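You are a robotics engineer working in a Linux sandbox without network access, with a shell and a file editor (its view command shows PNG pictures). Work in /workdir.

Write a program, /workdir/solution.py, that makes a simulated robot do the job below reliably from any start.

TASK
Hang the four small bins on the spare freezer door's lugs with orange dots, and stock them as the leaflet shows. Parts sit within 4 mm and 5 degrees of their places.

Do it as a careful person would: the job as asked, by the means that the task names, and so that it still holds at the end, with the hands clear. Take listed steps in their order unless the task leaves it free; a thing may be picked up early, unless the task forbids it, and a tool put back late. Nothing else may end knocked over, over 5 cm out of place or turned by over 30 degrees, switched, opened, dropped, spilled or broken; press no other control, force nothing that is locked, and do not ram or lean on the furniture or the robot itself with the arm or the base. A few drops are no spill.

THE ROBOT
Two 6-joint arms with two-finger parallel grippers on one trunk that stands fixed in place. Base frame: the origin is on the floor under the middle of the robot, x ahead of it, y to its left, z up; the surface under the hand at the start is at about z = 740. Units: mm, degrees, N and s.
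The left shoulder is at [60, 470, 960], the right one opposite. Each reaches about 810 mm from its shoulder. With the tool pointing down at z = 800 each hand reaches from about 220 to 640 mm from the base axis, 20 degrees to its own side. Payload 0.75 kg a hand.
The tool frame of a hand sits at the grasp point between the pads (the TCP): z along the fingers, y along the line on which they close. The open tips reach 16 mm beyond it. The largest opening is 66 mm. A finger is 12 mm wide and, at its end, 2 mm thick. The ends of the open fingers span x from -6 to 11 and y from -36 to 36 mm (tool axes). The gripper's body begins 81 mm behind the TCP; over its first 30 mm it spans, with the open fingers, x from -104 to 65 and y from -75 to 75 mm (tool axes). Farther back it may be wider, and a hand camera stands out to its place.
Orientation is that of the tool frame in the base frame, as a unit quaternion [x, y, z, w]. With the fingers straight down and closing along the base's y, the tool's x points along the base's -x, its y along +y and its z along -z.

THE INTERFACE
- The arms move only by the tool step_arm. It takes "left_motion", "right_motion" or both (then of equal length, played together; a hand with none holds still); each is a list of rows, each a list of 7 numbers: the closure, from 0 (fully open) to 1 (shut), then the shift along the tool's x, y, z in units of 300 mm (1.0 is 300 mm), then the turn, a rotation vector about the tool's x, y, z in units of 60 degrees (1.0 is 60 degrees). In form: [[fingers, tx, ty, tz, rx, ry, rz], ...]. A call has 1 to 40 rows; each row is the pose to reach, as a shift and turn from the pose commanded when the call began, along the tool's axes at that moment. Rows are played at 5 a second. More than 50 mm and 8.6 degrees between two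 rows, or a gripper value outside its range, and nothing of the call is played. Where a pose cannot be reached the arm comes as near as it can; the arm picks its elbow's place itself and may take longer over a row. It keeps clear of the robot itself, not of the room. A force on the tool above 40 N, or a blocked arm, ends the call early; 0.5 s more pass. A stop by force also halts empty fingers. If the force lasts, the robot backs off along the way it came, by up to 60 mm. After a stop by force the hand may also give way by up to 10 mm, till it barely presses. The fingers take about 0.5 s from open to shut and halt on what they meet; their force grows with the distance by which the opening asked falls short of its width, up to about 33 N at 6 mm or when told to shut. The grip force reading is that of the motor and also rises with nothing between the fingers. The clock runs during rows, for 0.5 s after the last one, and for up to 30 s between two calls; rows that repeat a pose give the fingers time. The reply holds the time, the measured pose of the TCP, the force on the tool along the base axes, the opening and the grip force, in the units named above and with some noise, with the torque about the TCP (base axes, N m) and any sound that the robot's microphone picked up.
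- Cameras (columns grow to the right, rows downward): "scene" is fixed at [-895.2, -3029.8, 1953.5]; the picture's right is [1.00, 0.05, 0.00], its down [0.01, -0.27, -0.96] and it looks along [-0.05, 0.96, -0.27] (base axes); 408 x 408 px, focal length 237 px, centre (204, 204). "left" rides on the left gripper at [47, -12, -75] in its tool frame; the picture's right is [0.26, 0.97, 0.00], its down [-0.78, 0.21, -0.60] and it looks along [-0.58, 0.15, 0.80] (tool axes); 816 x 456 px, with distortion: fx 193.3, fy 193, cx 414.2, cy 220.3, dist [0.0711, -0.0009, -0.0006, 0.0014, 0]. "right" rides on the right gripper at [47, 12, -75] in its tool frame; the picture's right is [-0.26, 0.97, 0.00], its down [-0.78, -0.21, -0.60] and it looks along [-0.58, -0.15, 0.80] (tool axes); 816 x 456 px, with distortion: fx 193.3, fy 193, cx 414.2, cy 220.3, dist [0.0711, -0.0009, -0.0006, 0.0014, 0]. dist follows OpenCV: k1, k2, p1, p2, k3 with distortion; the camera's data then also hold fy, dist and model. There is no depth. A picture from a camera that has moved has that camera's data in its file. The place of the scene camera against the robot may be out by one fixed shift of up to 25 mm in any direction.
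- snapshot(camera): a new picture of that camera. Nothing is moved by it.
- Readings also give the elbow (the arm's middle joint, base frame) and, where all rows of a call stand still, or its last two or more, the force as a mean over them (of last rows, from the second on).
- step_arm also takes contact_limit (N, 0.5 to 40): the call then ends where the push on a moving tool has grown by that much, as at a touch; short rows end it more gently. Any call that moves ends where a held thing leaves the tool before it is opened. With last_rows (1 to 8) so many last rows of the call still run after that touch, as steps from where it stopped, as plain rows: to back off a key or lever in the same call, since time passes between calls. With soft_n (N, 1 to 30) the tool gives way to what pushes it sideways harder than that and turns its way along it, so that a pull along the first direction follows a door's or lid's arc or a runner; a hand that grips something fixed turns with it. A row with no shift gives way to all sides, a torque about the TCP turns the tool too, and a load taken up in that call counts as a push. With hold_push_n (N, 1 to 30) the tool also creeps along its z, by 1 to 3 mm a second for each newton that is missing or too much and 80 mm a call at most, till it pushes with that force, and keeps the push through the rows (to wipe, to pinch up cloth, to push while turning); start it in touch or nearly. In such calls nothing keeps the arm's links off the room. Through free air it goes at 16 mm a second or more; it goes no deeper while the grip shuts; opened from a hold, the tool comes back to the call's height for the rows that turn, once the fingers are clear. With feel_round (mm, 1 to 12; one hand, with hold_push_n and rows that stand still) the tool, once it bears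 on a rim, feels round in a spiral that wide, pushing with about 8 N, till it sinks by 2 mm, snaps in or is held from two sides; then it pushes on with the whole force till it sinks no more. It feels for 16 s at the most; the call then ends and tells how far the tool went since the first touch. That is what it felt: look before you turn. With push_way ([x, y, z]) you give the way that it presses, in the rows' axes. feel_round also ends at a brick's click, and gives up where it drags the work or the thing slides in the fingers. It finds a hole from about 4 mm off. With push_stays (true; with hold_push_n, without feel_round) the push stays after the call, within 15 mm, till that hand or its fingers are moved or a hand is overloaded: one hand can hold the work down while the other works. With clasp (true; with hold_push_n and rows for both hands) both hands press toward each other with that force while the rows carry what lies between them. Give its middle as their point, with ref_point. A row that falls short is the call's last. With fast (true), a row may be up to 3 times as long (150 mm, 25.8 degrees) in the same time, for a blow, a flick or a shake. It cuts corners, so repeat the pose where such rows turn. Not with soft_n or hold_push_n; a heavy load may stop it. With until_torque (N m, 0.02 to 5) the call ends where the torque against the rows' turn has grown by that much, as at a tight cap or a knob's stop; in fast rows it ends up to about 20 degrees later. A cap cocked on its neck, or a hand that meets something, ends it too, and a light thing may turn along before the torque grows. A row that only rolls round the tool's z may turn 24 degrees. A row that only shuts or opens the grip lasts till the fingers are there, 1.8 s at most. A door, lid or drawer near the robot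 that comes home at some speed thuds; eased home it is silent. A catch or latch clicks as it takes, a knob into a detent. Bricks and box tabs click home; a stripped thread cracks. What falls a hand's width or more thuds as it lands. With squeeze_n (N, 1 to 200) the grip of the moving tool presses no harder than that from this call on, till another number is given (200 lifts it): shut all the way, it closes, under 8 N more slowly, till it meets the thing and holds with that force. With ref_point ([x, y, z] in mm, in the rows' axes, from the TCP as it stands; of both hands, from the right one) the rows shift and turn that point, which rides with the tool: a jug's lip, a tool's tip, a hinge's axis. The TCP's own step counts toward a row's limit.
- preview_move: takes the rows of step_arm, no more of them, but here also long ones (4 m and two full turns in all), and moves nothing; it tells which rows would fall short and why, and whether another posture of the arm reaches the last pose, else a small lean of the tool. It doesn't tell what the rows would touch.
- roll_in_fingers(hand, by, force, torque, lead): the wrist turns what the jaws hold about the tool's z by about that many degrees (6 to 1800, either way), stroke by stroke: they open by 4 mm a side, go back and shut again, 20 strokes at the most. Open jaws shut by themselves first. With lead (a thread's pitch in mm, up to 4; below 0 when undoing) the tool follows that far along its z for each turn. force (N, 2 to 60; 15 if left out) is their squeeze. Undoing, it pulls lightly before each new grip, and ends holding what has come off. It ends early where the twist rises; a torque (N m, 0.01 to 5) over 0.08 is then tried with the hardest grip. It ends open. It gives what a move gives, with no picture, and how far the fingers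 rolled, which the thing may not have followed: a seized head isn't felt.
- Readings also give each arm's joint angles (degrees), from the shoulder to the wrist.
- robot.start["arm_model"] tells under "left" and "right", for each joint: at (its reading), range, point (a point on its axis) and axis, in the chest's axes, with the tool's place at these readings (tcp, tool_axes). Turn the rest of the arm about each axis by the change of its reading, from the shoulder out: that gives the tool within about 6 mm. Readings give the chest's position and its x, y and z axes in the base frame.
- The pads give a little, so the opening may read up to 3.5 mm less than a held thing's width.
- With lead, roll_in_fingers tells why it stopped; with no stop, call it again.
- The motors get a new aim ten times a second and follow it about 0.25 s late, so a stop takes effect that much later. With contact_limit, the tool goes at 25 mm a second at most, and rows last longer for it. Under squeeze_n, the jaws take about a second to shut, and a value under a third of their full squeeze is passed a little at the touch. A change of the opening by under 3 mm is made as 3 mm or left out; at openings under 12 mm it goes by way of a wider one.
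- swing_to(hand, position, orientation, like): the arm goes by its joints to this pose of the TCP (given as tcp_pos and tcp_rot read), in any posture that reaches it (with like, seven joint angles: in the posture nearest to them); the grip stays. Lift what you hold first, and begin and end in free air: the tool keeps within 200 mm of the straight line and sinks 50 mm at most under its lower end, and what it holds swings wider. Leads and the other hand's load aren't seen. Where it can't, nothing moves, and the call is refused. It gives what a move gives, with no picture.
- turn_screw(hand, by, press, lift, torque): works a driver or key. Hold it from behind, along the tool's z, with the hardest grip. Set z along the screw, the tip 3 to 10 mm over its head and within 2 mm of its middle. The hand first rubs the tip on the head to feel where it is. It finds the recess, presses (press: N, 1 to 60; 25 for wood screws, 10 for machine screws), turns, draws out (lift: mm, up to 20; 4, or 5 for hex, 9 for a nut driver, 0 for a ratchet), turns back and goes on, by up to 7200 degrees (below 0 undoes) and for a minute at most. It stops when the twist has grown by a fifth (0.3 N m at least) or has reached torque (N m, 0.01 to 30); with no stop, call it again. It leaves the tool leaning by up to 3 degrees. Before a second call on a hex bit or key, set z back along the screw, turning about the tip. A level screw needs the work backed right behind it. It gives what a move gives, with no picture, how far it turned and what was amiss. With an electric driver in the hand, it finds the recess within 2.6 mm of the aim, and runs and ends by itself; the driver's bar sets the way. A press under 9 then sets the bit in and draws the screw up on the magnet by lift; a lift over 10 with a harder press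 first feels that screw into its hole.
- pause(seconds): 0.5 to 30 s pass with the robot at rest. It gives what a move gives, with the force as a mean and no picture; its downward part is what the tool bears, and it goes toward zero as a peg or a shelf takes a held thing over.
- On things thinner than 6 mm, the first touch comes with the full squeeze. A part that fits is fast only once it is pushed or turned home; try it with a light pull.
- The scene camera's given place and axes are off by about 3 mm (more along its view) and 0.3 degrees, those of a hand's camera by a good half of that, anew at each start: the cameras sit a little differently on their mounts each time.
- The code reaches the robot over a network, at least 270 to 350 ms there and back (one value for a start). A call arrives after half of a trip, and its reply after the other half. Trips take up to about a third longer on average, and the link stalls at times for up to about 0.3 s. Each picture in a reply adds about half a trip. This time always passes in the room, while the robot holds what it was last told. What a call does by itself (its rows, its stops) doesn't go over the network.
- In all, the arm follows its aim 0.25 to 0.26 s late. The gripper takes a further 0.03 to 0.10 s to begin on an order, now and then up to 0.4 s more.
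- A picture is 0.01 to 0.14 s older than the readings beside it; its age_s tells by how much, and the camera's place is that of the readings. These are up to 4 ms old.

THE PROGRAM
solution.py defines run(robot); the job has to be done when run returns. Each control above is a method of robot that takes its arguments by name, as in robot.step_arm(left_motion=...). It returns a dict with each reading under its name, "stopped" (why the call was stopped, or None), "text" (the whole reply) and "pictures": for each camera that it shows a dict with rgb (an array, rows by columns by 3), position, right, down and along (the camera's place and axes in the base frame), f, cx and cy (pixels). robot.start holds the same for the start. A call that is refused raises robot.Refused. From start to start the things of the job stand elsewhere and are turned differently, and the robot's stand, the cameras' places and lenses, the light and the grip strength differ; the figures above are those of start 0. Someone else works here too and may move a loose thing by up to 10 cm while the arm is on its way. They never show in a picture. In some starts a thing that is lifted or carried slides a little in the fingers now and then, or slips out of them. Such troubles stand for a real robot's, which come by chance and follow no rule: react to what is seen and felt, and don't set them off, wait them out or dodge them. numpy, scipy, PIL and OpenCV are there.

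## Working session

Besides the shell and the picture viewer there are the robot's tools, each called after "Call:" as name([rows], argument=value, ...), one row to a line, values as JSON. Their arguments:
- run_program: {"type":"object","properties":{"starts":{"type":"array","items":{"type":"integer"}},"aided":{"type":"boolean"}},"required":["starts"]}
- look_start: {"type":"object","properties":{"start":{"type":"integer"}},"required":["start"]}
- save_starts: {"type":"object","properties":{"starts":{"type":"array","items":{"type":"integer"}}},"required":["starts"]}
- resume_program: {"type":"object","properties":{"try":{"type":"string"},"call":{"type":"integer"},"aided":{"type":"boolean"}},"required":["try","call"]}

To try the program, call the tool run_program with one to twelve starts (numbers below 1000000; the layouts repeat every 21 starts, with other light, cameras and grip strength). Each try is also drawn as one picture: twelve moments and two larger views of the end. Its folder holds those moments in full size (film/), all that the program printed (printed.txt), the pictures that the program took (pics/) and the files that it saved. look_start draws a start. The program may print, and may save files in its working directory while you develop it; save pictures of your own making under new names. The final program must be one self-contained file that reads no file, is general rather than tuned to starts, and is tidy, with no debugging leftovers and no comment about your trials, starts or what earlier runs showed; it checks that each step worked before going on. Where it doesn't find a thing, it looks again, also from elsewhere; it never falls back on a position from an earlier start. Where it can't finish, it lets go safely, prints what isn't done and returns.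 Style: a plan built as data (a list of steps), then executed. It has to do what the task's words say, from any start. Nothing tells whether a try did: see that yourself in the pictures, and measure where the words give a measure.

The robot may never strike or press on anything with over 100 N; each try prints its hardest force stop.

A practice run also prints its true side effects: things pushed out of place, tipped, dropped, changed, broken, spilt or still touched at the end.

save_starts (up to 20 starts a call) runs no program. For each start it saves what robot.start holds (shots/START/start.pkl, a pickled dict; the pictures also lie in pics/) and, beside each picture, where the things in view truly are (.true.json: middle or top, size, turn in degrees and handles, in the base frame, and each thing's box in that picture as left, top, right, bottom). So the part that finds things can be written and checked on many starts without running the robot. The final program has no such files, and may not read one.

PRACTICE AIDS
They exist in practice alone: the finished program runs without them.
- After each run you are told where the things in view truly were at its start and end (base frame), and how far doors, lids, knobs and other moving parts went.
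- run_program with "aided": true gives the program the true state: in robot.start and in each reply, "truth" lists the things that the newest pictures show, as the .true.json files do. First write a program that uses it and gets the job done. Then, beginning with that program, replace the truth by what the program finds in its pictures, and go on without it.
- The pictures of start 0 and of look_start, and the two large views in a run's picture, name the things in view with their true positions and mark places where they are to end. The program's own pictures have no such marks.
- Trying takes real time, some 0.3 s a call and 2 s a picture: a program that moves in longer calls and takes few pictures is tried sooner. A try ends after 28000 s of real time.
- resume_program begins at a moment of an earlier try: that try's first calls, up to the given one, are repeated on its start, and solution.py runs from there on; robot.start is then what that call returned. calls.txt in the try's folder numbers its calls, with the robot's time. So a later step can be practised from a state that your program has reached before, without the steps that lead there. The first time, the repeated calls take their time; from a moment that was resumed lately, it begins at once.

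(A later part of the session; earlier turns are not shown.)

View /workdir/runs/002_start1/pics/000_left.png

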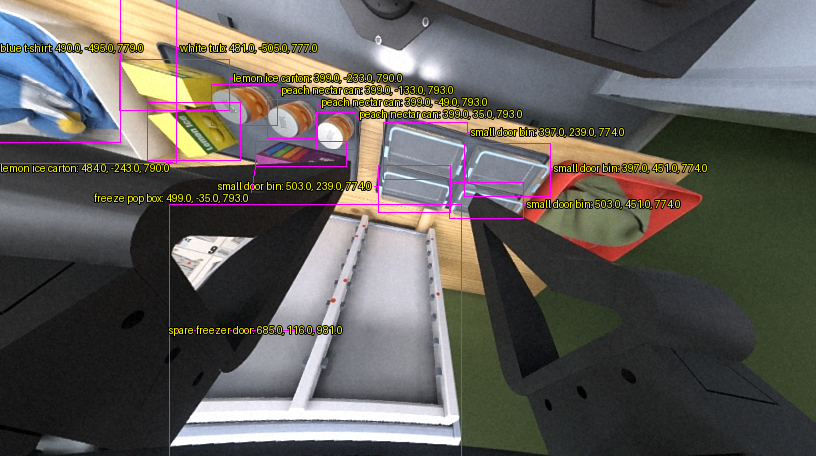

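View /workdir/runs/002_start1/pics/000_right.png

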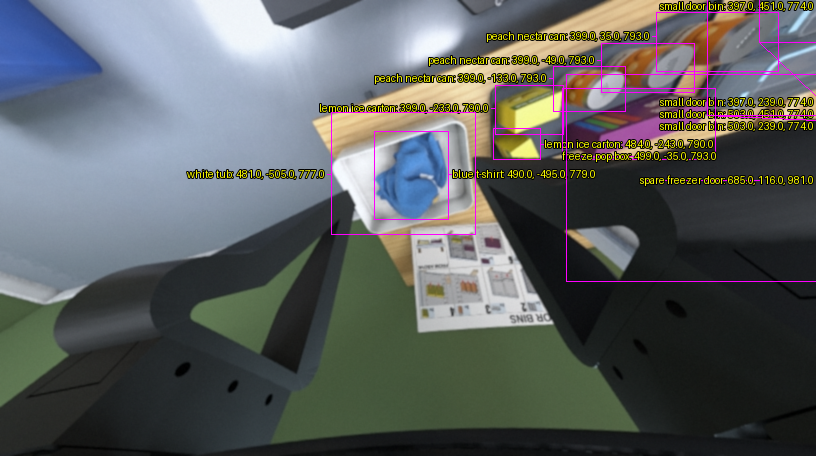

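```bash
cd /workdir; python3 -c "
import json,pickle
for s in range(20):
    seen={}
    for c in ['scene','left','right']:
        for t in json.load(open(f'shots/{s}/pics/000_{c}.true.json'))['things']:
            seen[(t['name'],tuple(t['centre']))]=t
    st=pickle.load(open(f'shots/{s}/start.pkl','rb'))
    print('---',s,st['left_tcp_pos'],st['right_tcp_pos'],st['chest position'])
    for k,t in seen.items():
        if 'shirt' in k[0]: continue
        print('  ',k[0],t['centre'],t.get('size'),t.get('yaw'),t.get('tilt'),{a:b for a,b in t.items() if a not in ('name','centre','size','yaw','tilt','box','foot_top_z')})
"
```

```text
--- 0 [277.3, 221.3, 1186.1] [300.3, -470.2, 1156.2] [-0.1, -0.1, 960.1]
   small door bin [397.0, 451.0, 774.0] [193.0, 84.0, 60.0] -90.0 0 {}
   small door bin [397.0, 239.0, 774.0] [193.0, 84.0, 60.0] -90.0 0 {}
   small door bin [503.0, 451.0, 774.0] [193.0, 84.0, 60.0] -90.0 0 {}
   small door bin [503.0, 239.0, 774.0] [193.0, 84.0, 60.0] -90.0 0 {}
   peach nectar can [399.0, 35.0, 793.0] [52.0, 52.0, 98.0] -110.0 0 {}
   peach nectar can [399.0, -49.0, 793.0] [52.0, 52.0, 98.0] -85.0 0 {}
   peach nectar can [410.0, -142.0, 793.0] [52.0, 52.0, 98.0] 116.0 0 {}
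   lemon ice carton [399.0, -233.0, 790.0] [76.0, 42.0, 92.0] -87.0 0 {}
   lemon ice carton [475.0, -233.0, 790.0] [76.0, 42.0, 92.0] 76.0 0 {}
   freeze pop box [499.0, -35.0, 793.0] [158.0, 46.0, 98.0] -88.0 0 {}
   white tub [481.0, -505.0, 777.0] [300.0, 230.0, 75.0] -90.0 0 {}
--- 1 [299.5, 190.8, 1186.3] [300.4, -469.6, 1156.3] [-0.1, -0.1, 960.0]
   small door bin [397.0, 451.0, 774.0] [193.0, 84.0, 60.0] -90.0 0 {}
   small door bin [397.0, 239.0, 774.0] [193.0, 84.0, 60.0] -90.0 0 {}
   small door bin [503.0, 451.0, 774.0] [193.0, 84.0, 60.0] -90.0 0 {}
   small door bin [503.0, 239.0, 774.0] [193.0, 84.0, 60.0] -90.0 0 {}
   peach nectar can [399.0, 35.0, 793.0] [52.0, 52.0, 98.0] -110.0 0 {}
   peach nectar can [399.0, -49.0, 793.0] [52.0, 52.0, 98.0] -85.0 0 {}
   peach nectar can [399.0, -133.0, 793.0] [52.0, 52.0, 98.0] -60.0 0 {}
   lemon ice carton [399.0, -233.0, 790.0] [76.0, 42.0, 92.0] -87.0 0 {}
   lemon ice carton [484.0, -243.0, 790.0] [76.0, 42.0, 92.0] 25.0 0 {}
   freeze pop box [499.0, -35.0, 793.0] [158.0, 46.0, 98.0] -88.0 0 {}
   white tub [481.0, -505.0, 777.0] [300.0, 230.0, 75.0] -90.0 0 {}
   spare freezer door [685.0, 116.0, 981.0] [480.0, 230.0, 482.0] -90.0 0 {}
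--- 2 [274.8, 225.2, 1186.6] [300.5, -470.0, 1155.9] [0.2, 0.2, 960.1]
   small door bin [397.0, 451.0, 774.0] [193.0, 84.0, 60.0] -90.0 0 {}
   small door bin [397.0, 239.0, 774.0] [193.0, 84.0, 60.0] -90.0 0 {}
   small door bin [503.0, 451.0, 774.0] [193.0, 84.0, 60.0] -90.0 0 {}
   small door bin [503.0, 239.0, 774.0] [193.0, 84.0, 60.0] -90.0 0 {}
   peach nectar can [399.0, 35.0, 793.0] [52.0, 52.0, 98.0] -110.0 0 {}
   peach nectar can [399.0, -49.0, 793.0] [52.0, 52.0, 98.0] -85.0 0 {}
   peach nectar can [624.0, -194.0, 789.0] [52.0, 52.0, 98.0] -89.0 0 {}
   lemon ice carton [399.0, -233.0, 790.0] [76.0, 42.0, 92.0] -87.0 0 {}
   lemon ice carton [488.0, -234.0, 790.0] [76.0, 42.0, 92.0] 29.0 0 {}
   freeze pop box [499.0, -35.0, 793.0] [158.0, 46.0, 98.0] -88.0 0 {}
   white tub [481.0, -505.0, 777.0] [300.0, 230.0, 75.0] -90.0 0 {}
--- 3 [285.3, 210.4, 1186.4] [300.5, -470.1, 1156.0] [0.0, -0.1, 960.0]
   small door bin [397.0, 451.0, 774.0] [193.0, 84.0, 60.0] -90.0 0 {}
   small door bin [397.0, 239.0, 774.0] [193.0, 84.0, 60.0] -90.0 0 {}
   small door bin [503.0, 451.0, 774.0] [193.0, 84.0, 60.0] -90.0 0 {}
   small door bin [503.0, 239.0, 774.0] [193.0, 84.0, 60.0] -90.0 0 {}
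   peach nectar can [416.0, 29.0, 793.0] [52.0, 52.0, 98.0] 111.0 0 {}
   peach nectar can [391.0, -63.0, 793.0] [52.0, 52.0, 98.0] -84.0 0 {}
   peach nectar can [376.0, -161.0, 793.0] [52.0, 52.0, 98.0] -92.0 0 {}
   lemon ice carton [395.0, -247.0, 790.0] [76.0, 42.0, 92.0] -86.0 0 {}
   lemon ice carton [488.0, -201.0, 790.0] [76.0, 42.0, 92.0] 5.0 0 {}
   freeze pop box [491.0, -46.0, 793.0] [158.0, 46.0, 98.0] -87.0 0 {}
   white tub [481.0, -505.0, 777.0] [300.0, 230.0, 75.0] -90.0 0 {}
--- 4 [295.2, 196.4, 1186.5] [300.6, -470.1, 1156.4] [0.2, 0.2, 960.0]
   small door bin [397.0, 451.0, 774.0] [193.0, 84.0, 60.0] -90.0 0 {}
   small door bin [397.0, 239.0, 774.0] [193.0, 84.0, 60.0] -90.0 0 {}
   small door bin [503.0, 451.0, 774.0] [193.0, 84.0, 60.0] -90.0 0 {}
   small door bin [503.0, 239.0, 774.0] [193.0, 84.0, 60.0] -90.0 0 {}
   peach nectar can [399.0, 35.0, 793.0] [52.0, 52.0, 98.0] -110.0 0 {}
   peach nectar can [399.0, -49.0, 793.0] [52.0, 52.0, 98.0] -85.0 0 {}
   peach nectar can [426.0, -127.0, 793.0] [52.0, 52.0, 98.0] 5.0 0 {}
   lemon ice carton [399.0, -233.0, 790.0] [76.0, 42.0, 92.0] -87.0 0 {}
   lemon ice carton [611.0, -202.0, 786.0] [76.0, 42.0, 92.0] -120.0 0 {}
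   freeze pop box [499.0, -35.0, 793.0] [158.0, 46.0, 98.0] -88.0 0 {}
   white tub [481.0, -505.0, 777.0] [300.0, 230.0, 75.0] -90.0 0 {}
--- 5 [299.7, 191.0, 1186.1] [300.4, -469.8, 1156.5] [-0.0, 0.0, 959.9]
   small door bin [397.0, 451.0, 774.0] [193.0, 84.0, 60.0] -90.0 0 {}
   small door bin [397.0, 239.0, 774.0] [193.0, 84.0, 60.0] -90.0 0 {}
   small door bin [503.0, 451.0, 774.0] [193.0, 84.0, 60.0] -90.0 0 {}
   small door bin [503.0, 239.0, 774.0] [193.0, 84.0, 60.0] -90.0 0 {}
   peach nectar can [399.0, 35.0, 793.0] [52.0, 52.0, 98.0] -110.0 0 {}
   peach nectar can [399.0, -49.0, 793.0] [52.0, 52.0, 98.0] -85.0 0 {}
   peach nectar can [380.0, -145.0, 793.0] [52.0, 52.0, 98.0] 156.0 0 {}
   lemon ice carton [399.0, -233.0, 790.0] [76.0, 42.0, 92.0] -87.0 0 {}
   lemon ice carton [508.0, -202.0, 790.0] [76.0, 42.0, 92.0] -98.0 0 {}
   freeze pop box [499.0, -35.0, 793.0] [158.0, 46.0, 98.0] -88.0 0 {}
   white tub [481.0, -505.0, 777.0] [300.0, 230.0, 75.0] -90.0 0 {}
   spare freezer door [685.0, 116.0, 981.0] [480.0, 230.0, 482.0] -90.0 0 {}
--- 6 [283.3, 213.2, 1186.8] [300.5, -469.9, 1155.9] [-0.2, 0.1, 959.8]
   small door bin [397.0, 451.0, 774.0] [193.0, 84.0, 60.0] -90.0 0 {}
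   small door bin [397.0, 239.0, 774.0] [193.0, 84.0, 60.0] -90.0 0 {}
   small door bin [503.0, 451.0, 774.0] [193.0, 84.0, 60.0] -90.0 0 {}
   small door bin [503.0, 239.0, 774.0] [193.0, 84.0, 60.0] -90.0 0 {}
   peach nectar can [395.0, 23.0, 793.0] [52.0, 52.0, 98.0] -109.0 0 {}
   peach nectar can [396.0, -61.0, 793.0] [52.0, 52.0, 98.0] -84.0 0 {}
   lemon ice carton [398.0, -245.0, 790.0] [76.0, 42.0, 92.0] -86.0 0 {}
   lemon ice carton [501.0, -229.0, 790.0] [76.0, 42.0, 92.0] -177.0 0 {}
   freeze pop box [496.0, -45.0, 793.0] [158.0, 46.0, 98.0] -87.0 0 {}
   white tub [481.0, -505.0, 777.0] [300.0, 230.0, 75.0] -90.0 0 {}
--- 7 [254.2, 140.6, 1185.9] [300.5, -470.4, 1156.5] [0.2, 0.1, 960.1]
   small door bin [390.0, 439.0, 774.0] [193.0, 84.0, 60.0] -89.0 0 {}
   small door bin [393.0, 227.0, 774.0] [193.0, 84.0, 60.0] -89.0 0 {}
   small door bin [496.0, 441.0, 774.0] [193.0, 84.0, 60.0] -89.0 0 {}
   small door bin [499.0, 229.0, 774.0] [193.0, 84.0, 60.0] -89.0 0 {}
   peach nectar can [399.0, 35.0, 793.0] [52.0, 52.0, 98.0] -110.0 0 {}
   peach nectar can [399.0, -49.0, 793.0] [52.0, 52.0, 98.0] -85.0 0 {}
   peach nectar can [601.0, -211.0, 789.0] [52.0, 52.0, 98.0] -89.0 0 {}
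   lemon ice carton [398.0, -218.0, 790.0] [76.0, 42.0, 92.0] 160.0 0 {}
   lemon ice carton [488.0, -199.0, 790.0] [76.0, 42.0, 92.0] 98.0 0 {}
   freeze pop box [499.0, -35.0, 793.0] [158.0, 46.0, 98.0] -88.0 0 {}
   white tub [481.0, -505.0, 777.0] [300.0, 230.0, 75.0] -90.0 0 {}
--- 8 [266.5, 234.9, 1186.3] [300.5, -470.4, 1156.5] [-0.0, 0.1, 960.2]
   small door bin [387.0, 423.0, 774.0] [193.0, 84.0, 60.0] -89.0 0 {}
   small door bin [392.0, 211.0, 774.0] [193.0, 84.0, 60.0] -89.0 0 {}
   small door bin [493.0, 426.0, 774.0] [193.0, 84.0, 60.0] -89.0 0 {}
   small door bin [498.0, 214.0, 774.0] [193.0, 84.0, 60.0] -89.0 0 {}
   peach nectar can [399.0, 35.0, 793.0] [52.0, 52.0, 98.0] -110.0 0 {}
   peach nectar can [399.0, -49.0, 793.0] [52.0, 52.0, 98.0] -85.0 0 {}
   peach nectar can [399.0, -133.0, 793.0] [52.0, 52.0, 98.0] -60.0 0 {}
   lemon ice carton [399.0, -233.0, 790.0] [76.0, 42.0, 92.0] -87.0 0 {}
   lemon ice carton [499.0, -209.0, 790.0] [76.0, 42.0, 92.0] -92.0 0 {}
   freeze pop box [499.0, -35.0, 793.0] [158.0, 46.0, 98.0] -88.0 0 {}
   white tub [481.0, -505.0, 777.0] [300.0, 230.0, 75.0] -90.0 0 {}
--- 9 [288.3, 206.8, 1186.5] [300.3, -470.0, 1156.3] [-0.0, -0.0, 960.0]
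   small door bin [397.0, 451.0, 774.0] [193.0, 84.0, 60.0] -90.0 0 {}
   small door bin [397.0, 239.0, 774.0] [193.0, 84.0, 60.0] -90.0 0 {}
   small door bin [503.0, 451.0, 774.0] [193.0, 84.0, 60.0] -90.0 0 {}
   small door bin [503.0, 239.0, 774.0] [193.0, 84.0, 60.0] -90.0 0 {}
   peach nectar can [397.0, 40.0, 793.0] [52.0, 52.0, 98.0] -112.0 0 {}
   peach nectar can [394.0, -44.0, 793.0] [52.0, 52.0, 98.0] -87.0 0 {}
   peach nectar can [406.0, -126.0, 793.0] [52.0, 52.0, 98.0] -159.0 0 {}
   lemon ice carton [388.0, -228.0, 790.0] [76.0, 42.0, 92.0] -89.0 0 {}
   lemon ice carton [488.0, -207.0, 790.0] [76.0, 42.0, 92.0] -94.0 0 {}
   freeze pop box [495.0, -33.0, 793.0] [158.0, 46.0, 98.0] -90.0 0 {}
   white tub [481.0, -505.0, 777.0] [300.0, 230.0, 75.0] -90.0 0 {}
--- 10 [280.8, 216.9, 1185.9] [300.4, -470.0, 1156.1] [-0.0, -0.1, 960.0]
   small door bin [397.0, 501.0, 774.0] [193.0, 84.0, 60.0] -90.0 0 {}
   small door bin [397.0, 289.0, 774.0] [193.0, 84.0, 60.0] -90.0 0 {}
   small door bin [503.0, 501.0, 774.0] [193.0, 84.0, 60.0] -90.0 0 {}
   small door bin [503.0, 289.0, 774.0] [193.0, 84.0, 60.0] -90.0 0 {}
   peach nectar can [399.0, 85.0, 793.0] [52.0, 52.0, 98.0] -110.0 0 {}
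   peach nectar can [399.0, 1.0, 793.0] [52.0, 52.0, 98.0] -85.0 0 {}
   peach nectar can [522.0, -121.0, 793.0] [52.0, 52.0, 98.0] 84.0 0 {}
   lemon ice carton [399.0, -183.0, 790.0] [76.0, 42.0, 92.0] -87.0 0 {}
   lemon ice carton [393.0, -264.0, 786.0] [76.0, 42.0, 92.0] -4.0 0 {}
   freeze pop box [499.0, 15.0, 793.0] [158.0, 46.0, 98.0] -88.0 0 {}
   white tub [481.0, -455.0, 777.0] [300.0, 230.0, 75.0] -90.0 0 {}
--- 11 [295.5, 197.2, 1185.7] [300.4, -469.8, 1156.4] [-0.2, -0.0, 960.1]
   small door bin [397.0, 451.0, 774.0] [193.0, 84.0, 60.0] -90.0 0 {}
   small door bin [397.0, 239.0, 774.0] [193.0, 84.0, 60.0] -90.0 0 {}
   small door bin [503.0, 451.0, 774.0] [193.0, 84.0, 60.0] -90.0 0 {}
   small door bin [503.0, 239.0, 774.0] [193.0, 84.0, 60.0] -90.0 0 {}
   peach nectar can [399.0, 35.0, 793.0] [52.0, 52.0, 98.0] -110.0 0 {}
   peach nectar can [399.0, -49.0, 793.0] [52.0, 52.0, 98.0] -85.0 0 {}
   peach nectar can [382.0, -139.0, 793.0] [52.0, 52.0, 98.0] -137.0 0 {}
   lemon ice carton [606.0, -185.0, 786.0] [76.0, 42.0, 92.0] 66.0 0 {}
   lemon ice carton [496.0, -239.0, 790.0] [76.0, 42.0, 92.0] -126.0 0 {}
   freeze pop box [499.0, -35.0, 793.0] [158.0, 46.0, 98.0] -88.0 0 {}
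   white tub [481.0, -505.0, 777.0] [300.0, 230.0, 75.0] -90.0 0 {}
--- 12 [301.5, 187.0, 1185.7] [300.3, -470.2, 1156.2] [0.2, 0.1, 960.0]
   small door bin [395.0, 442.0, 774.0] [193.0, 84.0, 60.0] -90.0 0 {}
   small door bin [393.0, 230.0, 774.0] [193.0, 84.0, 60.0] -90.0 0 {}
   small door bin [501.0, 441.0, 774.0] [193.0, 84.0, 60.0] -90.0 0 {}
   small door bin [499.0, 229.0, 774.0] [193.0, 84.0, 60.0] -90.0 0 {}
   peach nectar can [400.0, 16.0, 793.0] [52.0, 52.0, 98.0] -168.0 0 {}
   peach nectar can [382.0, -78.0, 793.0] [52.0, 52.0, 98.0] -90.0 0 {}
   peach nectar can [633.0, -237.0, 789.0] [52.0, 52.0, 98.0] -174.0 0 {}
   lemon ice carton [378.0, -217.0, 790.0] [76.0, 42.0, 92.0] 159.0 0 {}
   lemon ice carton [462.0, -268.0, 790.0] [76.0, 42.0, 92.0] 75.0 0 {}
   freeze pop box [483.0, -73.0, 793.0] [158.0, 46.0, 98.0] -93.0 0 {}
   white tub [481.0, -505.0, 777.0] [300.0, 230.0, 75.0] -90.0 0 {}
   spare freezer door [685.0, 116.0, 981.0] [480.0, 230.0, 482.0] -90.0 0 {}
--- 13 [276.1, 223.0, 1186.4] [300.3, -470.7, 1156.2] [0.0, -0.0, 960.2]
   small door bin [397.0, 451.0, 774.0] [193.0, 84.0, 60.0] -90.0 0 {}
   small door bin [397.0, 239.0, 774.0] [193.0, 84.0, 60.0] -90.0 0 {}
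   small door bin [503.0, 451.0, 774.0] [193.0, 84.0, 60.0] -90.0 0 {}
   small door bin [503.0, 239.0, 774.0] [193.0, 84.0, 60.0] -90.0 0 {}
   peach nectar can [395.0, 33.0, 793.0] [52.0, 52.0, 98.0] -110.0 0 {}
   peach nectar can [395.0, -51.0, 793.0] [52.0, 52.0, 98.0] -85.0 0 {}
   peach nectar can [395.0, -135.0, 793.0] [52.0, 52.0, 98.0] -60.0 0 {}
   lemon ice carton [411.0, -230.0, 790.0] [76.0, 42.0, 92.0] -87.0 0 {}
   lemon ice carton [501.0, -237.0, 790.0] [76.0, 42.0, 92.0] -162.0 0 {}
   freeze pop box [495.0, -37.0, 793.0] [158.0, 46.0, 98.0] -88.0 0 {}
   white tub [481.0, -505.0, 777.0] [300.0, 230.0, 75.0] -90.0 0 {}
--- 14 [299.2, 191.3, 1186.2] [300.4, -470.4, 1156.2] [0.1, 0.1, 960.0]
   small door bin [397.0, 451.0, 774.0] [193.0, 84.0, 60.0] -90.0 0 {}
   small door bin [397.0, 239.0, 774.0] [193.0, 84.0, 60.0] -90.0 0 {}
   small door bin [503.0, 451.0, 774.0] [193.0, 84.0, 60.0] -90.0 0 {}
   small door bin [503.0, 239.0, 774.0] [193.0, 84.0, 60.0] -90.0 0 {}
   peach nectar can [397.0, 22.0, 793.0] [52.0, 52.0, 98.0] -110.0 0 {}
   peach nectar can [397.0, -62.0, 793.0] [52.0, 52.0, 98.0] -85.0 0 {}
   peach nectar can [380.0, -143.0, 793.0] [52.0, 52.0, 98.0] 97.0 0 {}
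   lemon ice carton [397.0, -246.0, 790.0] [76.0, 42.0, 92.0] -87.0 0 {}
   lemon ice carton [497.0, -222.0, 790.0] [76.0, 42.0, 92.0] -92.0 0 {}
   freeze pop box [497.0, -48.0, 793.0] [158.0, 46.0, 98.0] -88.0 0 {}
   white tub [481.0, -505.0, 777.0] [300.0, 230.0, 75.0] -90.0 0 {}
   spare freezer door [685.0, 116.0, 981.0] [480.0, 230.0, 482.0] -90.0 0 {}
--- 15 [280.7, 217.0, 1186.3] [300.3, -469.9, 1156.3] [-0.1, -0.2, 960.1]
   small door bin [397.0, 451.0, 774.0] [193.0, 84.0, 60.0] -90.0 0 {}
   small door bin [397.0, 239.0, 774.0] [193.0, 84.0, 60.0] -90.0 0 {}
   small door bin [503.0, 451.0, 774.0] [193.0, 84.0, 60.0] -90.0 0 {}
   small door bin [503.0, 239.0, 774.0] [193.0, 84.0, 60.0] -90.0 0 {}
   peach nectar can [397.0, 37.0, 793.0] [52.0, 52.0, 98.0] 97.0 0 {}
   peach nectar can [386.0, -56.0, 793.0] [52.0, 52.0, 98.0] -84.0 0 {}
   lemon ice carton [421.0, -236.0, 790.0] [76.0, 42.0, 92.0] 93.0 0 {}
   lemon ice carton [488.0, -214.0, 790.0] [76.0, 42.0, 92.0] -91.0 0 {}
   freeze pop box [486.0, -40.0, 793.0] [158.0, 46.0, 98.0] -87.0 0 {}
   white tub [481.0, -505.0, 777.0] [300.0, 230.0, 75.0] -90.0 0 {}
--- 16 [300.5, 188.5, 1185.9] [300.0, -470.6, 1156.7] [0.1, 0.0, 960.1]
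   small door bin [391.0, 443.0, 774.0] [193.0, 84.0, 60.0] -89.0 0 {}
   small door bin [394.0, 231.0, 774.0] [193.0, 84.0, 60.0] -89.0 0 {}
   small door bin [497.0, 445.0, 774.0] [193.0, 84.0, 60.0] -89.0 0 {}
   small door bin [500.0, 233.0, 774.0] [193.0, 84.0, 60.0] -89.0 0 {}
   peach nectar can [429.0, 34.0, 793.0] [52.0, 52.0, 98.0] -173.0 0 {}
   peach nectar can [399.0, -49.0, 793.0] [52.0, 52.0, 98.0] -85.0 0 {}
   peach nectar can [499.0, -242.0, 793.0] [52.0, 52.0, 98.0] 113.0 0 {}
   lemon ice carton [389.0, -233.0, 790.0] [76.0, 42.0, 92.0] 84.0 0 {}
   lemon ice carton [616.0, -211.0, 786.0] [76.0, 42.0, 92.0] -44.0 0 {}
   freeze pop box [499.0, -35.0, 793.0] [158.0, 46.0, 98.0] -88.0 0 {}
   white tub [481.0, -505.0, 777.0] [300.0, 230.0, 75.0] -90.0 0 {}
   spare freezer door [685.0, 116.0, 981.0] [480.0, 230.0, 482.0] -90.0 0 {}
--- 17 [290.7, 203.5, 1186.5] [300.3, -469.9, 1155.9] [0.1, -0.1, 960.1]
   small door bin [397.0, 451.0, 774.0] [193.0, 84.0, 60.0] -90.0 0 {}
   small door bin [397.0, 239.0, 774.0] [193.0, 84.0, 60.0] -90.0 0 {}
   small door bin [503.0, 451.0, 774.0] [193.0, 84.0, 60.0] -90.0 0 {}
   small door bin [503.0, 239.0, 774.0] [193.0, 84.0, 60.0] -90.0 0 {}
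   peach nectar can [399.0, 35.0, 793.0] [52.0, 52.0, 98.0] -110.0 0 {}
   peach nectar can [399.0, -49.0, 793.0] [52.0, 52.0, 98.0] -85.0 0 {}
   peach nectar can [399.0, -133.0, 793.0] [52.0, 52.0, 98.0] -60.0 0 {}
   lemon ice carton [427.0, -227.0, 790.0] [76.0, 42.0, 92.0] -60.0 0 {}
   lemon ice carton [462.0, -307.0, 786.0] [76.0, 42.0, 92.0] 180.0 0 {}
   freeze pop box [499.0, -35.0, 793.0] [158.0, 46.0, 98.0] -88.0 0 {}
   white tub [481.0, -505.0, 777.0] [300.0, 230.0, 75.0] -90.0 0 {}
--- 18 [293.5, 200.1, 1186.1] [300.4, -470.2, 1156.3] [-0.2, 0.0, 960.0]
   small door bin [397.0, 451.0, 774.0] [193.0, 84.0, 60.0] -90.0 0 {}
   small door bin [397.0, 239.0, 774.0] [193.0, 84.0, 60.0] -90.0 0 {}
   small door bin [503.0, 451.0, 774.0] [193.0, 84.0, 60.0] -90.0 0 {}
   small door bin [503.0, 239.0, 774.0] [193.0, 84.0, 60.0] -90.0 0 {}
   peach nectar can [394.0, 16.0, 793.0] [52.0, 52.0, 98.0] -109.0 0 {}
   peach nectar can [395.0, -68.0, 793.0] [52.0, 52.0, 98.0] -84.0 0 {}
   peach nectar can [377.0, -147.0, 793.0] [52.0, 52.0, 98.0] 117.0 0 {}
   lemon ice carton [397.0, -252.0, 790.0] [76.0, 42.0, 92.0] -86.0 0 {}
   lemon ice carton [491.0, -196.0, 790.0] [76.0, 42.0, 92.0] -63.0 0 {}
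   freeze pop box [495.0, -53.0, 793.0] [158.0, 46.0, 98.0] -87.0 0 {}
   white tub [481.0, -505.0, 777.0] [300.0, 230.0, 75.0] -90.0 0 {}
--- 19 [313.8, 278.0, 1186.3] [300.5, -469.5, 1156.2] [-0.0, -0.1, 960.1]
   small door bin [397.0, 451.0, 774.0] [193.0, 84.0, 60.0] -90.0 0 {}
   small door bin [397.0, 239.0, 774.0] [193.0, 84.0, 60.0] -90.0 0 {}
   small door bin [503.0, 451.0, 774.0] [193.0, 84.0, 60.0] -90.0 0 {}
   small door bin [503.0, 239.0, 774.0] [193.0, 84.0, 60.0] -90.0 0 {}
   peach nectar can [396.0, 27.0, 793.0] [52.0, 52.0, 98.0] 92.0 0 {}
   peach nectar can [384.0, -57.0, 793.0] [52.0, 52.0, 98.0] -84.0 0 {}
   peach nectar can [385.0, -141.0, 793.0] [52.0, 52.0, 98.0] -59.0 0 {}
   lemon ice carton [386.0, -241.0, 790.0] [76.0, 42.0, 92.0] -86.0 0 {}
   lemon ice carton [610.0, -214.0, 786.0] [76.0, 42.0, 92.0] 33.0 0 {}
   freeze pop box [484.0, -41.0, 793.0] [158.0, 46.0, 98.0] -87.0 0 {}
   white tub [481.0, -505.0, 777.0] [300.0, 230.0, 75.0] -90.0 0 {}
```

```bash
cd /workdir; python3 -c "
import pickle,cv2,numpy as np
ims=[]
for s in [0,2,3,7,10,12]:
    st=pickle.load(open(f'shots/{s}/start.pkl','rb'))
    ims.append(st['pictures']['left']['rgb'])
im=np.vstack([np.hstack(ims[i:i+2]) for i in (0,2,4)])
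cv2.imwrite('pics/m.png',im[...,::-1])
st=pickle.load(open(f'shots/1/start.pkl','rb'))
cv2.imwrite('pics/m2.png',cv2.resize(st['pictures']['scene']['rgb'][140:320,240:408,::-1],None,fx=6,fy=6,interpolation=cv2.INTER_CUBIC))
"
```

```text
(no output)
```

View /workdir/pics/m.png

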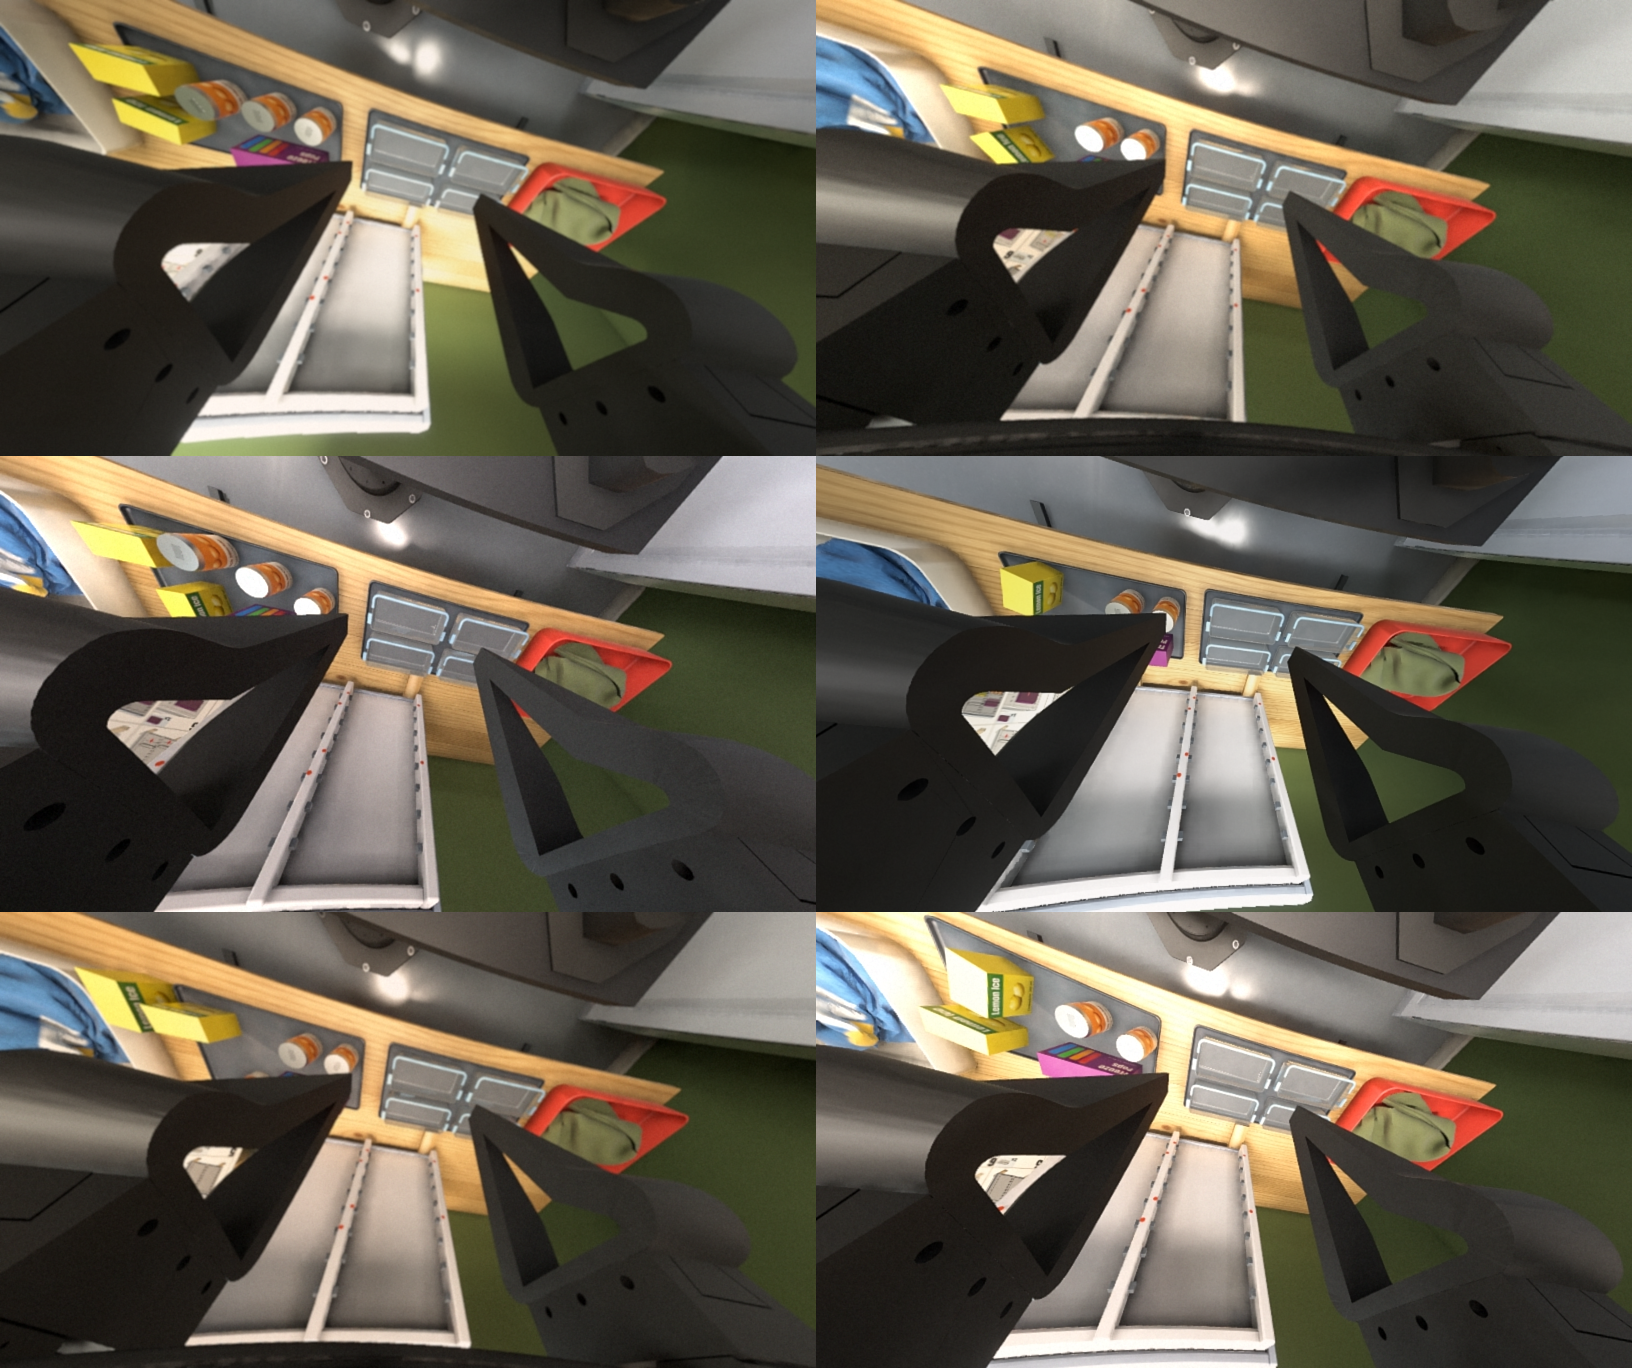

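View /workdir/pics/m2.png

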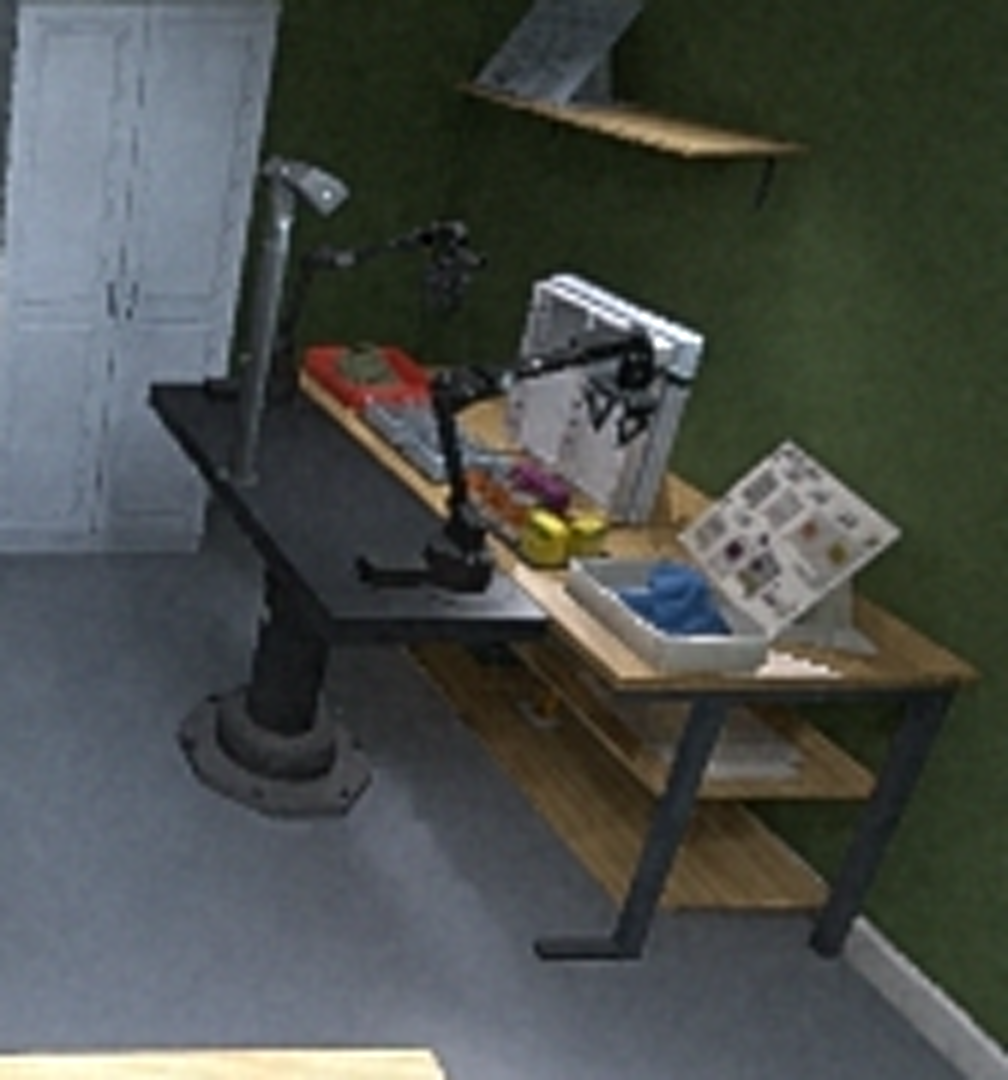

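```bash
mkdir -p /workdir/dev; cd /workdir; cat > dev/kin.py <<'EOF'
import numpy as np
from scipy.spatial.transform import Rotation as Rot
def Rx(a): c,s=np.cos(a),np.sin(a); return np.array([[1,0,0],[0,c,-s],[0,s,c]])
def Ry(a): c,s=np.cos(a),np.sin(a); return np.array([[c,0,s],[0,1,0],[-s,0,c]])
def Rz(a): c,s=np.cos(a),np.sin(a); return np.array([[c,-s,0],[s,c,0],[0,0,1]])
def T(R=np.eye(3),p=(0,0,0)):
    M=np.eye(4); M[:3,:3]=R; M[:3,3]=p; return M
SH={'left':np.array([60,470,960.]),'right':np.array([60,-470,960.])}
SG={'left':-1,'right':1}
LO=np.array([-175,-104,2,-175,-105,-175.]); HI=np.array([175,70,178,175,126,175.])
def frames(h,q):
    q=np.radians(q); s=SG[h]
    F1=T(Rz(s*q[0]),SH[h]); F2=F1@T(Ry(q[1])); F3=F2@T(Ry(q[2]),(60,0,300))
    F4=F3@T(Rz(s*q[3]),(0,0,200)); F5=F4@T(Ry(q[4]),(0,0,100)); F6=F5@T(Rz(s*q[5]),(0,0,104.8))
    return [F1,F2,F3,F4,F5,F6,F6@T(p=(0,0,95))]
def fk(h,q): return frames(h,q)[-1]
def ik(h,M):
    s=SG[h]; w=M[:3,3]-199.8*M[:3,2]-SH[h]
    q1=np.arctan2(w[1],w[0]); r=np.hypot(w[0],w[1]); d=np.hypot(r,w[2]); L1=np.hypot(60,300); L2=300
    c=(d*d-L1*L1-L2*L2)/(2*L1*L2)
    if abs(c)>1: return []
    b=np.arccos(c); a0=np.arctan2(60,300)
    q2=np.arctan2(r,w[2])-np.arctan2(L2*np.sin(b),L1+L2*np.cos(b))-a0; q3=b+a0
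    W=(Rz(q1)@Ry(q2+q3)).T@M[:3,:3]
    out=[]
    for f in (1,-1):
        q5=f*np.arccos(np.clip(W[2,2],-1,1)); q4=np.arctan2(f*W[1,2],f*W[0,2]); q6=np.arctan2(f*W[2,1],-f*W[2,0])
        q=np.degrees([s*q1,q2,q3,s*q4,q5,s*q6])
        out.append(q)
    return out
def ok(q,m=0): return bool(np.all(q>=LO+m) and np.all(q<=HI-m))
def ori(yaw,pitch,roll=0):
    "pitch 0: fingers down; 90: level, pointing along yaw"
    return Rz(np.radians(yaw))@Ry(np.radians(180-pitch))@Rz(np.radians(roll))
if __name__=='__main__':
    import pickle
    st=pickle.load(open('shots/0/start.pkl','rb'))
    for h in SH:
        q=np.delete(st[h+'_joint angles'],2); M=fk(h,q)
        print(M.round(3),st[h+'_tcp_pos'],Rot.from_quat(st[h+'_tcp_rot']).as_matrix().round(3),ik(h,M))
    for s in range(20):
        st=pickle.load(open(f'shots/{s}/start.pkl','rb'))
        for h in SH:
            p=st['pictures'][h]; M=T(Rot.from_quat(st[h+'_tcp_rot']).as_matrix(),st[h+'_tcp_pos'])
            C=np.linalg.inv(M)@T(np.c_[p['right'],p['down'],p['along']],p['position'])
            print(s,h,C[:3,3].round(1),C[:3,0].round(2),C[:3,2].round(2),p['f'],p['fy'],p['cx'],p['cy'],p['dist'],p['rgb'].shape)
EOF
python3 dev/kin.py
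```

```text
[[-1.000000e+00  2.000000e-03 -1.300000e-02  2.778100e+02]
 [ 2.000000e-03  1.000000e+00  1.400000e-02  2.211970e+02]
 [ 1.300000e-02  1.400000e-02 -1.000000e+00  1.186487e+03]
 [ 0.000000e+00  0.000000e+00  0.000000e+00  1.000000e+00]] [277.3, 221.3, 1186.1] [[-1.     0.002 -0.014]
 [ 0.002  1.     0.016]
 [ 0.014  0.016 -1.   ]] [array([4.8800000e+01, 5.0000000e-01, 6.4500000e+01, 4.9851645e-16,
       1.1610000e+02, 4.8700000e+01]), array([  48.8,    0.5,   64.5, -180. , -116.1, -131.3])]
[[-1.000000e+00 -1.000000e-03 -1.700000e-02  3.008910e+02]
 [-1.000000e-03  1.000000e+00 -2.000000e-03 -4.703300e+02]
 [ 1.700000e-02 -2.000000e-03 -1.000000e+00  1.156125e+03]
 [ 0.000000e+00  0.000000e+00  0.000000e+00  1.000000e+00]] [300.3, -470.2, 1156.2] [[-1.    -0.    -0.016]
 [ 0.     1.    -0.002]
 [ 0.016 -0.002 -1.   ]] [array([ 0.00e+00, -1.90e+01,  9.10e+01, -1.00e-01,  1.09e+02, -1.00e-01]), array([   0. ,  -19. ,   91. ,  179.9, -109. ,  179.9])]
0 left [ 46.6 -13.9 -75.6] [0.26 0.97 0.  ] [-0.58  0.15  0.8 ] 193.3 193.0 414.2 220.3 [ 0.0711 -0.0009 -0.0006  0.0014  0.    ] (456, 816, 3)
0 right [ 47.6  13.4 -74.8] [-0.26  0.97  0.  ] [-0.58 -0.15  0.8 ] 193.3 193.0 414.2 220.3 [ 0.0711 -0.0009 -0.0006  0.0014  0.    ] (456, 816, 3)
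1 left [ 47.1 -13.9 -75.3] [0.26 0.97 0.  ] [-0.58  0.15  0.8 ] 193.3 193.0 414.2 220.3 [ 0.0711 -0.0009 -0.0006  0.0014  0.    ] (456, 816, 3)
1 right [ 47.3  13.3 -74.8] [-0.26  0.97  0.  ] [-0.58 -0.15  0.8 ] 193.3 193.0 414.2 220.3 [ 0.0711 -0.0009 -0.0006  0.0014  0.    ] (456, 816, 3)
2 left [ 46.4 -11.6 -75.5] [0.26 0.97 0.  ] [-0.58  0.15  0.8 ] 193.3 193.0 414.2 220.3 [ 0.0711 -0.0009 -0.0006  0.0014  0.    ] (456, 816, 3)
2 right [ 48.1  12.  -75. ] [-0.26  0.97 -0.  ] [-0.58 -0.15  0.8 ] 193.3 193.0 414.2 220.3 [ 0.0711 -0.0009 -0.0006  0.0014  0.    ] (456, 816, 3)
3 left [ 46.2 -13.4 -75.4] [0.26 0.97 0.  ] [-0.58  0.15  0.8 ] 193.3 193.0 414.2 220.3 [ 0.0711 -0.0009 -0.0006  0.0014  0.    ] (456, 816, 3)
3 right [ 47.9  13.4 -74.7] [-0.26  0.97  0.  ] [-0.58 -0.15  0.8 ] 193.3 193.0 414.2 220.3 [ 0.0711 -0.0009 -0.0006  0.0014  0.    ] (456, 816, 3)
4 left [ 48.9 -12.4 -75.3] [0.26 0.97 0.  ] [-0.58  0.15  0.8 ] 193.3 193.0 414.2 220.3 [ 0.0711 -0.0009 -0.0006  0.0014  0.    ] (456, 816, 3)
4 right [ 46.3  12.2 -74.9] [-0.25  0.97 -0.  ] [-0.58 -0.15  0.8 ] 193.3 193.0 414.2 220.3 [ 0.0711 -0.0009 -0.0006  0.0014  0.    ] (456, 816, 3)
5 left [ 45.9 -12.4 -75.3] [0.26 0.97 0.  ] [-0.58  0.15  0.8 ] 193.3 193.0 414.2 220.3 [ 0.0711 -0.0009 -0.0006  0.0014  0.    ] (456, 816, 3)
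5 right [ 48.3  12.1 -74.9] [-0.26  0.97 -0.  ] [-0.58 -0.15  0.8 ] 193.3 193.0 414.2 220.3 [ 0.0711 -0.0009 -0.0006  0.0014  0.    ] (456, 816, 3)
6 left [ 46.4 -13.6 -75.4] [0.26 0.97 0.  ] [-0.58  0.15  0.8 ] 193.3 193.0 414.2 220.3 [ 0.0711 -0.0009 -0.0006  0.0014  0.    ] (456, 816, 3)
6 right [ 47.6  13.3 -75.1] [-0.26  0.97 -0.  ] [-0.58 -0.15  0.8 ] 193.3 193.0 414.2 220.3 [ 0.0711 -0.0009 -0.0006  0.0014  0.    ] (456, 816, 3)
7 left [ 46.  -11.3 -75.5] [0.26 0.97 0.  ] [-0.58  0.15  0.8 ] 193.3 193.0 414.2 220.3 [ 0.0711 -0.0009 -0.0006  0.0014  0.    ] (456, 816, 3)
7 right [ 48.   11.9 -74.7] [-0.26  0.97  0.  ] [-0.58 -0.15  0.8 ] 193.3 193.0 414.2 220.3 [ 0.0711 -0.0009 -0.0006  0.0014  0.    ] (456, 816, 3)
8 left [ 46.4 -11.5 -75.5] [0.26 0.97 0.  ] [-0.58  0.15  0.8 ] 193.3 193.0 414.2 220.3 [ 0.0711 -0.0009 -0.0006  0.0014  0.    ] (456, 816, 3)
8 right [ 47.6  11.3 -74.9] [-0.26  0.97 -0.  ] [-0.58 -0.15  0.8 ] 193.3 193.0 414.2 220.3 [ 0.0711 -0.0009 -0.0006  0.0014  0.    ] (456, 816, 3)
9 left [ 47.2 -11.1 -75.3] [ 0.25  0.97 -0.  ] [-0.58  0.15  0.8 ] 193.3 193.0 414.2 220.3 [ 0.0711 -0.0009 -0.0006  0.0014  0.    ] (456, 816, 3)
9 right [ 46.9  11.3 -75.1] [-0.26  0.97 -0.  ] [-0.58 -0.15  0.8 ] 193.3 193.0 414.2 220.3 [ 0.0711 -0.0009 -0.0006  0.0014  0.    ] (456, 816, 3)
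10 left [ 48.  -12.9 -75.5] [ 0.26  0.97 -0.  ] [-0.58  0.15  0.8 ] 193.3 193.0 414.2 220.3 [ 0.0711 -0.0009 -0.0006  0.0014  0.    ] (456, 816, 3)
10 right [ 46.5  12.4 -75. ] [-0.25  0.97 -0.  ] [-0.58 -0.15  0.8 ] 193.3 193.0 414.2 220.3 [ 0.0711 -0.0009 -0.0006  0.0014  0.    ] (456, 816, 3)
11 left [ 48.6 -12.9 -75.5] [0.26 0.97 0.  ] [-0.58  0.15  0.8 ] 193.3 193.0 414.2 220.3 [ 0.0711 -0.0009 -0.0006  0.0014  0.    ] (456, 816, 3)
11 right [ 46.4  12.6 -74.6] [-0.25  0.97  0.  ] [-0.58 -0.15  0.8 ] 193.3 193.0 414.2 220.3 [ 0.0711 -0.0009 -0.0006  0.0014  0.    ] (456, 816, 3)
12 left [ 45.8 -11.6 -75.2] [ 0.26  0.97 -0.  ] [-0.58  0.15  0.8 ] 193.3 193.0 414.2 220.3 [ 0.0711 -0.0009 -0.0006  0.0014  0.    ] (456, 816, 3)
12 right [ 48.1  12.  -74.8] [-0.26  0.97  0.  ] [-0.58 -0.15  0.8 ] 193.3 193.0 414.2 220.3 [ 0.0711 -0.0009 -0.0006  0.0014  0.    ] (456, 816, 3)
13 left [ 46.9 -13.4 -75.6] [0.26 0.97 0.  ] [-0.58  0.15  0.8 ] 193.3 193.0 414.2 220.3 [ 0.0711 -0.0009 -0.0006  0.0014  0.    ] (456, 816, 3)
13 right [ 47.5  13.5 -74.7] [-0.26  0.97  0.  ] [-0.58 -0.15  0.8 ] 193.3 193.0 414.2 220.3 [ 0.0711 -0.0009 -0.0006  0.0014  0.    ] (456, 816, 3)
14 left [ 47.9 -13.8 -75.6] [0.26 0.97 0.  ] [-0.58  0.15  0.8 ] 193.3 193.0 414.2 220.3 [ 0.0711 -0.0009 -0.0006  0.0014  0.    ] (456, 816, 3)
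14 right [ 46.4  13.3 -74.8] [-0.26  0.97  0.  ] [-0.58 -0.15  0.8 ] 193.3 193.0 414.2 220.3 [ 0.0711 -0.0009 -0.0006  0.0014  0.    ] (456, 816, 3)
15 left [ 46.5 -11.5 -75.6] [ 0.26  0.97 -0.  ] [-0.58  0.15  0.8 ] 193.3 193.0 414.2 220.3 [ 0.0711 -0.0009 -0.0006  0.0014  0.    ] (456, 816, 3)
15 right [ 47.7  11.6 -74.8] [-0.26  0.97 -0.  ] [-0.58 -0.15  0.8 ] 193.3 193.0 414.2 220.3 [ 0.0711 -0.0009 -0.0006  0.0014  0.    ] (456, 816, 3)
16 left [ 48.7 -12.6 -75.4] [0.26 0.97 0.  ] [-0.58  0.15  0.8 ] 193.3 193.0 414.2 220.3 [ 0.0711 -0.0009 -0.0006  0.0014  0.    ] (456, 816, 3)
16 right [ 45.5  12.9 -74.8] [-0.25  0.97  0.  ] [-0.58 -0.15  0.8 ] 193.3 193.0 414.2 220.3 [ 0.0711 -0.0009 -0.0006  0.0014  0.    ] (456, 816, 3)
17 left [ 45.9 -12.1 -75.5] [ 0.25  0.97 -0.  ] [-0.58  0.15  0.8 ] 193.3 193.0 414.2 220.3 [ 0.0711 -0.0009 -0.0006  0.0014  0.    ] (456, 816, 3)
17 right [ 47.9  12.3 -74.7] [-0.26  0.97 -0.  ] [-0.58 -0.15  0.8 ] 193.3 193.0 414.2 220.3 [ 0.0711 -0.0009 -0.0006  0.0014  0.    ] (456, 816, 3)
18 left [ 48.1 -12.1 -75.3] [0.26 0.97 0.  ] [-0.58  0.15  0.8 ] 193.3 193.0 414.2 220.3 [ 0.0711 -0.0009 -0.0006  0.0014  0.    ] (456, 816, 3)
18 right [ 46.5  12.7 -75.2] [-0.26  0.97 -0.  ] [-0.58 -0.15  0.8 ] 193.3 193.0 414.2 220.3 [ 0.0711 -0.0009 -0.0006  0.0014  0.    ] (456, 816, 3)
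19 left [ 46.3 -12.4 -75.3] [ 0.26  0.97 -0.  ] [-0.58  0.15  0.8 ] 193.3 193.0 414.2 220.3 [ 0.0711 -0.0009 -0.0006  0.0014  0.    ] (456, 816, 3)
19 right [ 48.1  11.8 -74.9] [-0.25  0.97 -0.  ] [-0.58 -0.15  0.8 ] 193.3 193.0 414.2 220.3 [ 0.0711 -0.0009 -0.0006  0.0014  0.    ] (456, 816, 3)
```

```bash
cd /workdir; cat > dev/ex1.py <<'EOF'
import pickle
def run(robot):
    log=[]
    def swing(h,p,R,name):
        M=T(R,p); qs=[q for q in ik(h,M) if ok(q)]
        print(name,[q.round() for q in qs])
        try:
            r=robot.swing_to(hand=h,position=list(map(float,p)),orientation=Rot.from_matrix(R).as_quat().tolist())
        except robot.Refused as e:
            print('refused',e); return
        print(r['text'])
        r=robot.snapshot(camera=h); log.append((name,r))
    swing('right',(480,-500,1100),ori(0,40),'leaf1')
    swing('right',(600,-500,1040),ori(0,40),'leaf2')
    swing('right',(650,-500,1080),ori(0,30),'leaf3')
    swing('right',(560,-500,960),ori(0,40),'leaf4')
    swing('right',(400,-470,1100),ori(0,0),'back')
    swing('right',(420,-150,1050),ori(40,10),'tray')
    swing('right',(400,-470,1100),ori(0,0),'back')
    swing('left',(420,200,1050),ori(-20,60),'door1')
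    swing('left',(420,150,950),ori(-10,80),'door2')
    swing('left',(530,200,950),ori(-20,80),'door3')
    swing('left',(560,260,900),ori(-40,70),'door4')
    swing('left',(430,340,1000),ori(0,0),'bins1')
    swing('left',(410,451,870),ori(0,0),'bins2')
    swing('left',(370,451,850),ori(0,30),'bins3')
    swing('left',(420,400,850),ori(-60,40),'bins4')
    pickle.dump(log,open('log.pkl','wb'))
EOF
(sed '/^if __name__/,$d' dev/kin.py; cat dev/ex1.py) > solution.py
```

```text
(no output)
```

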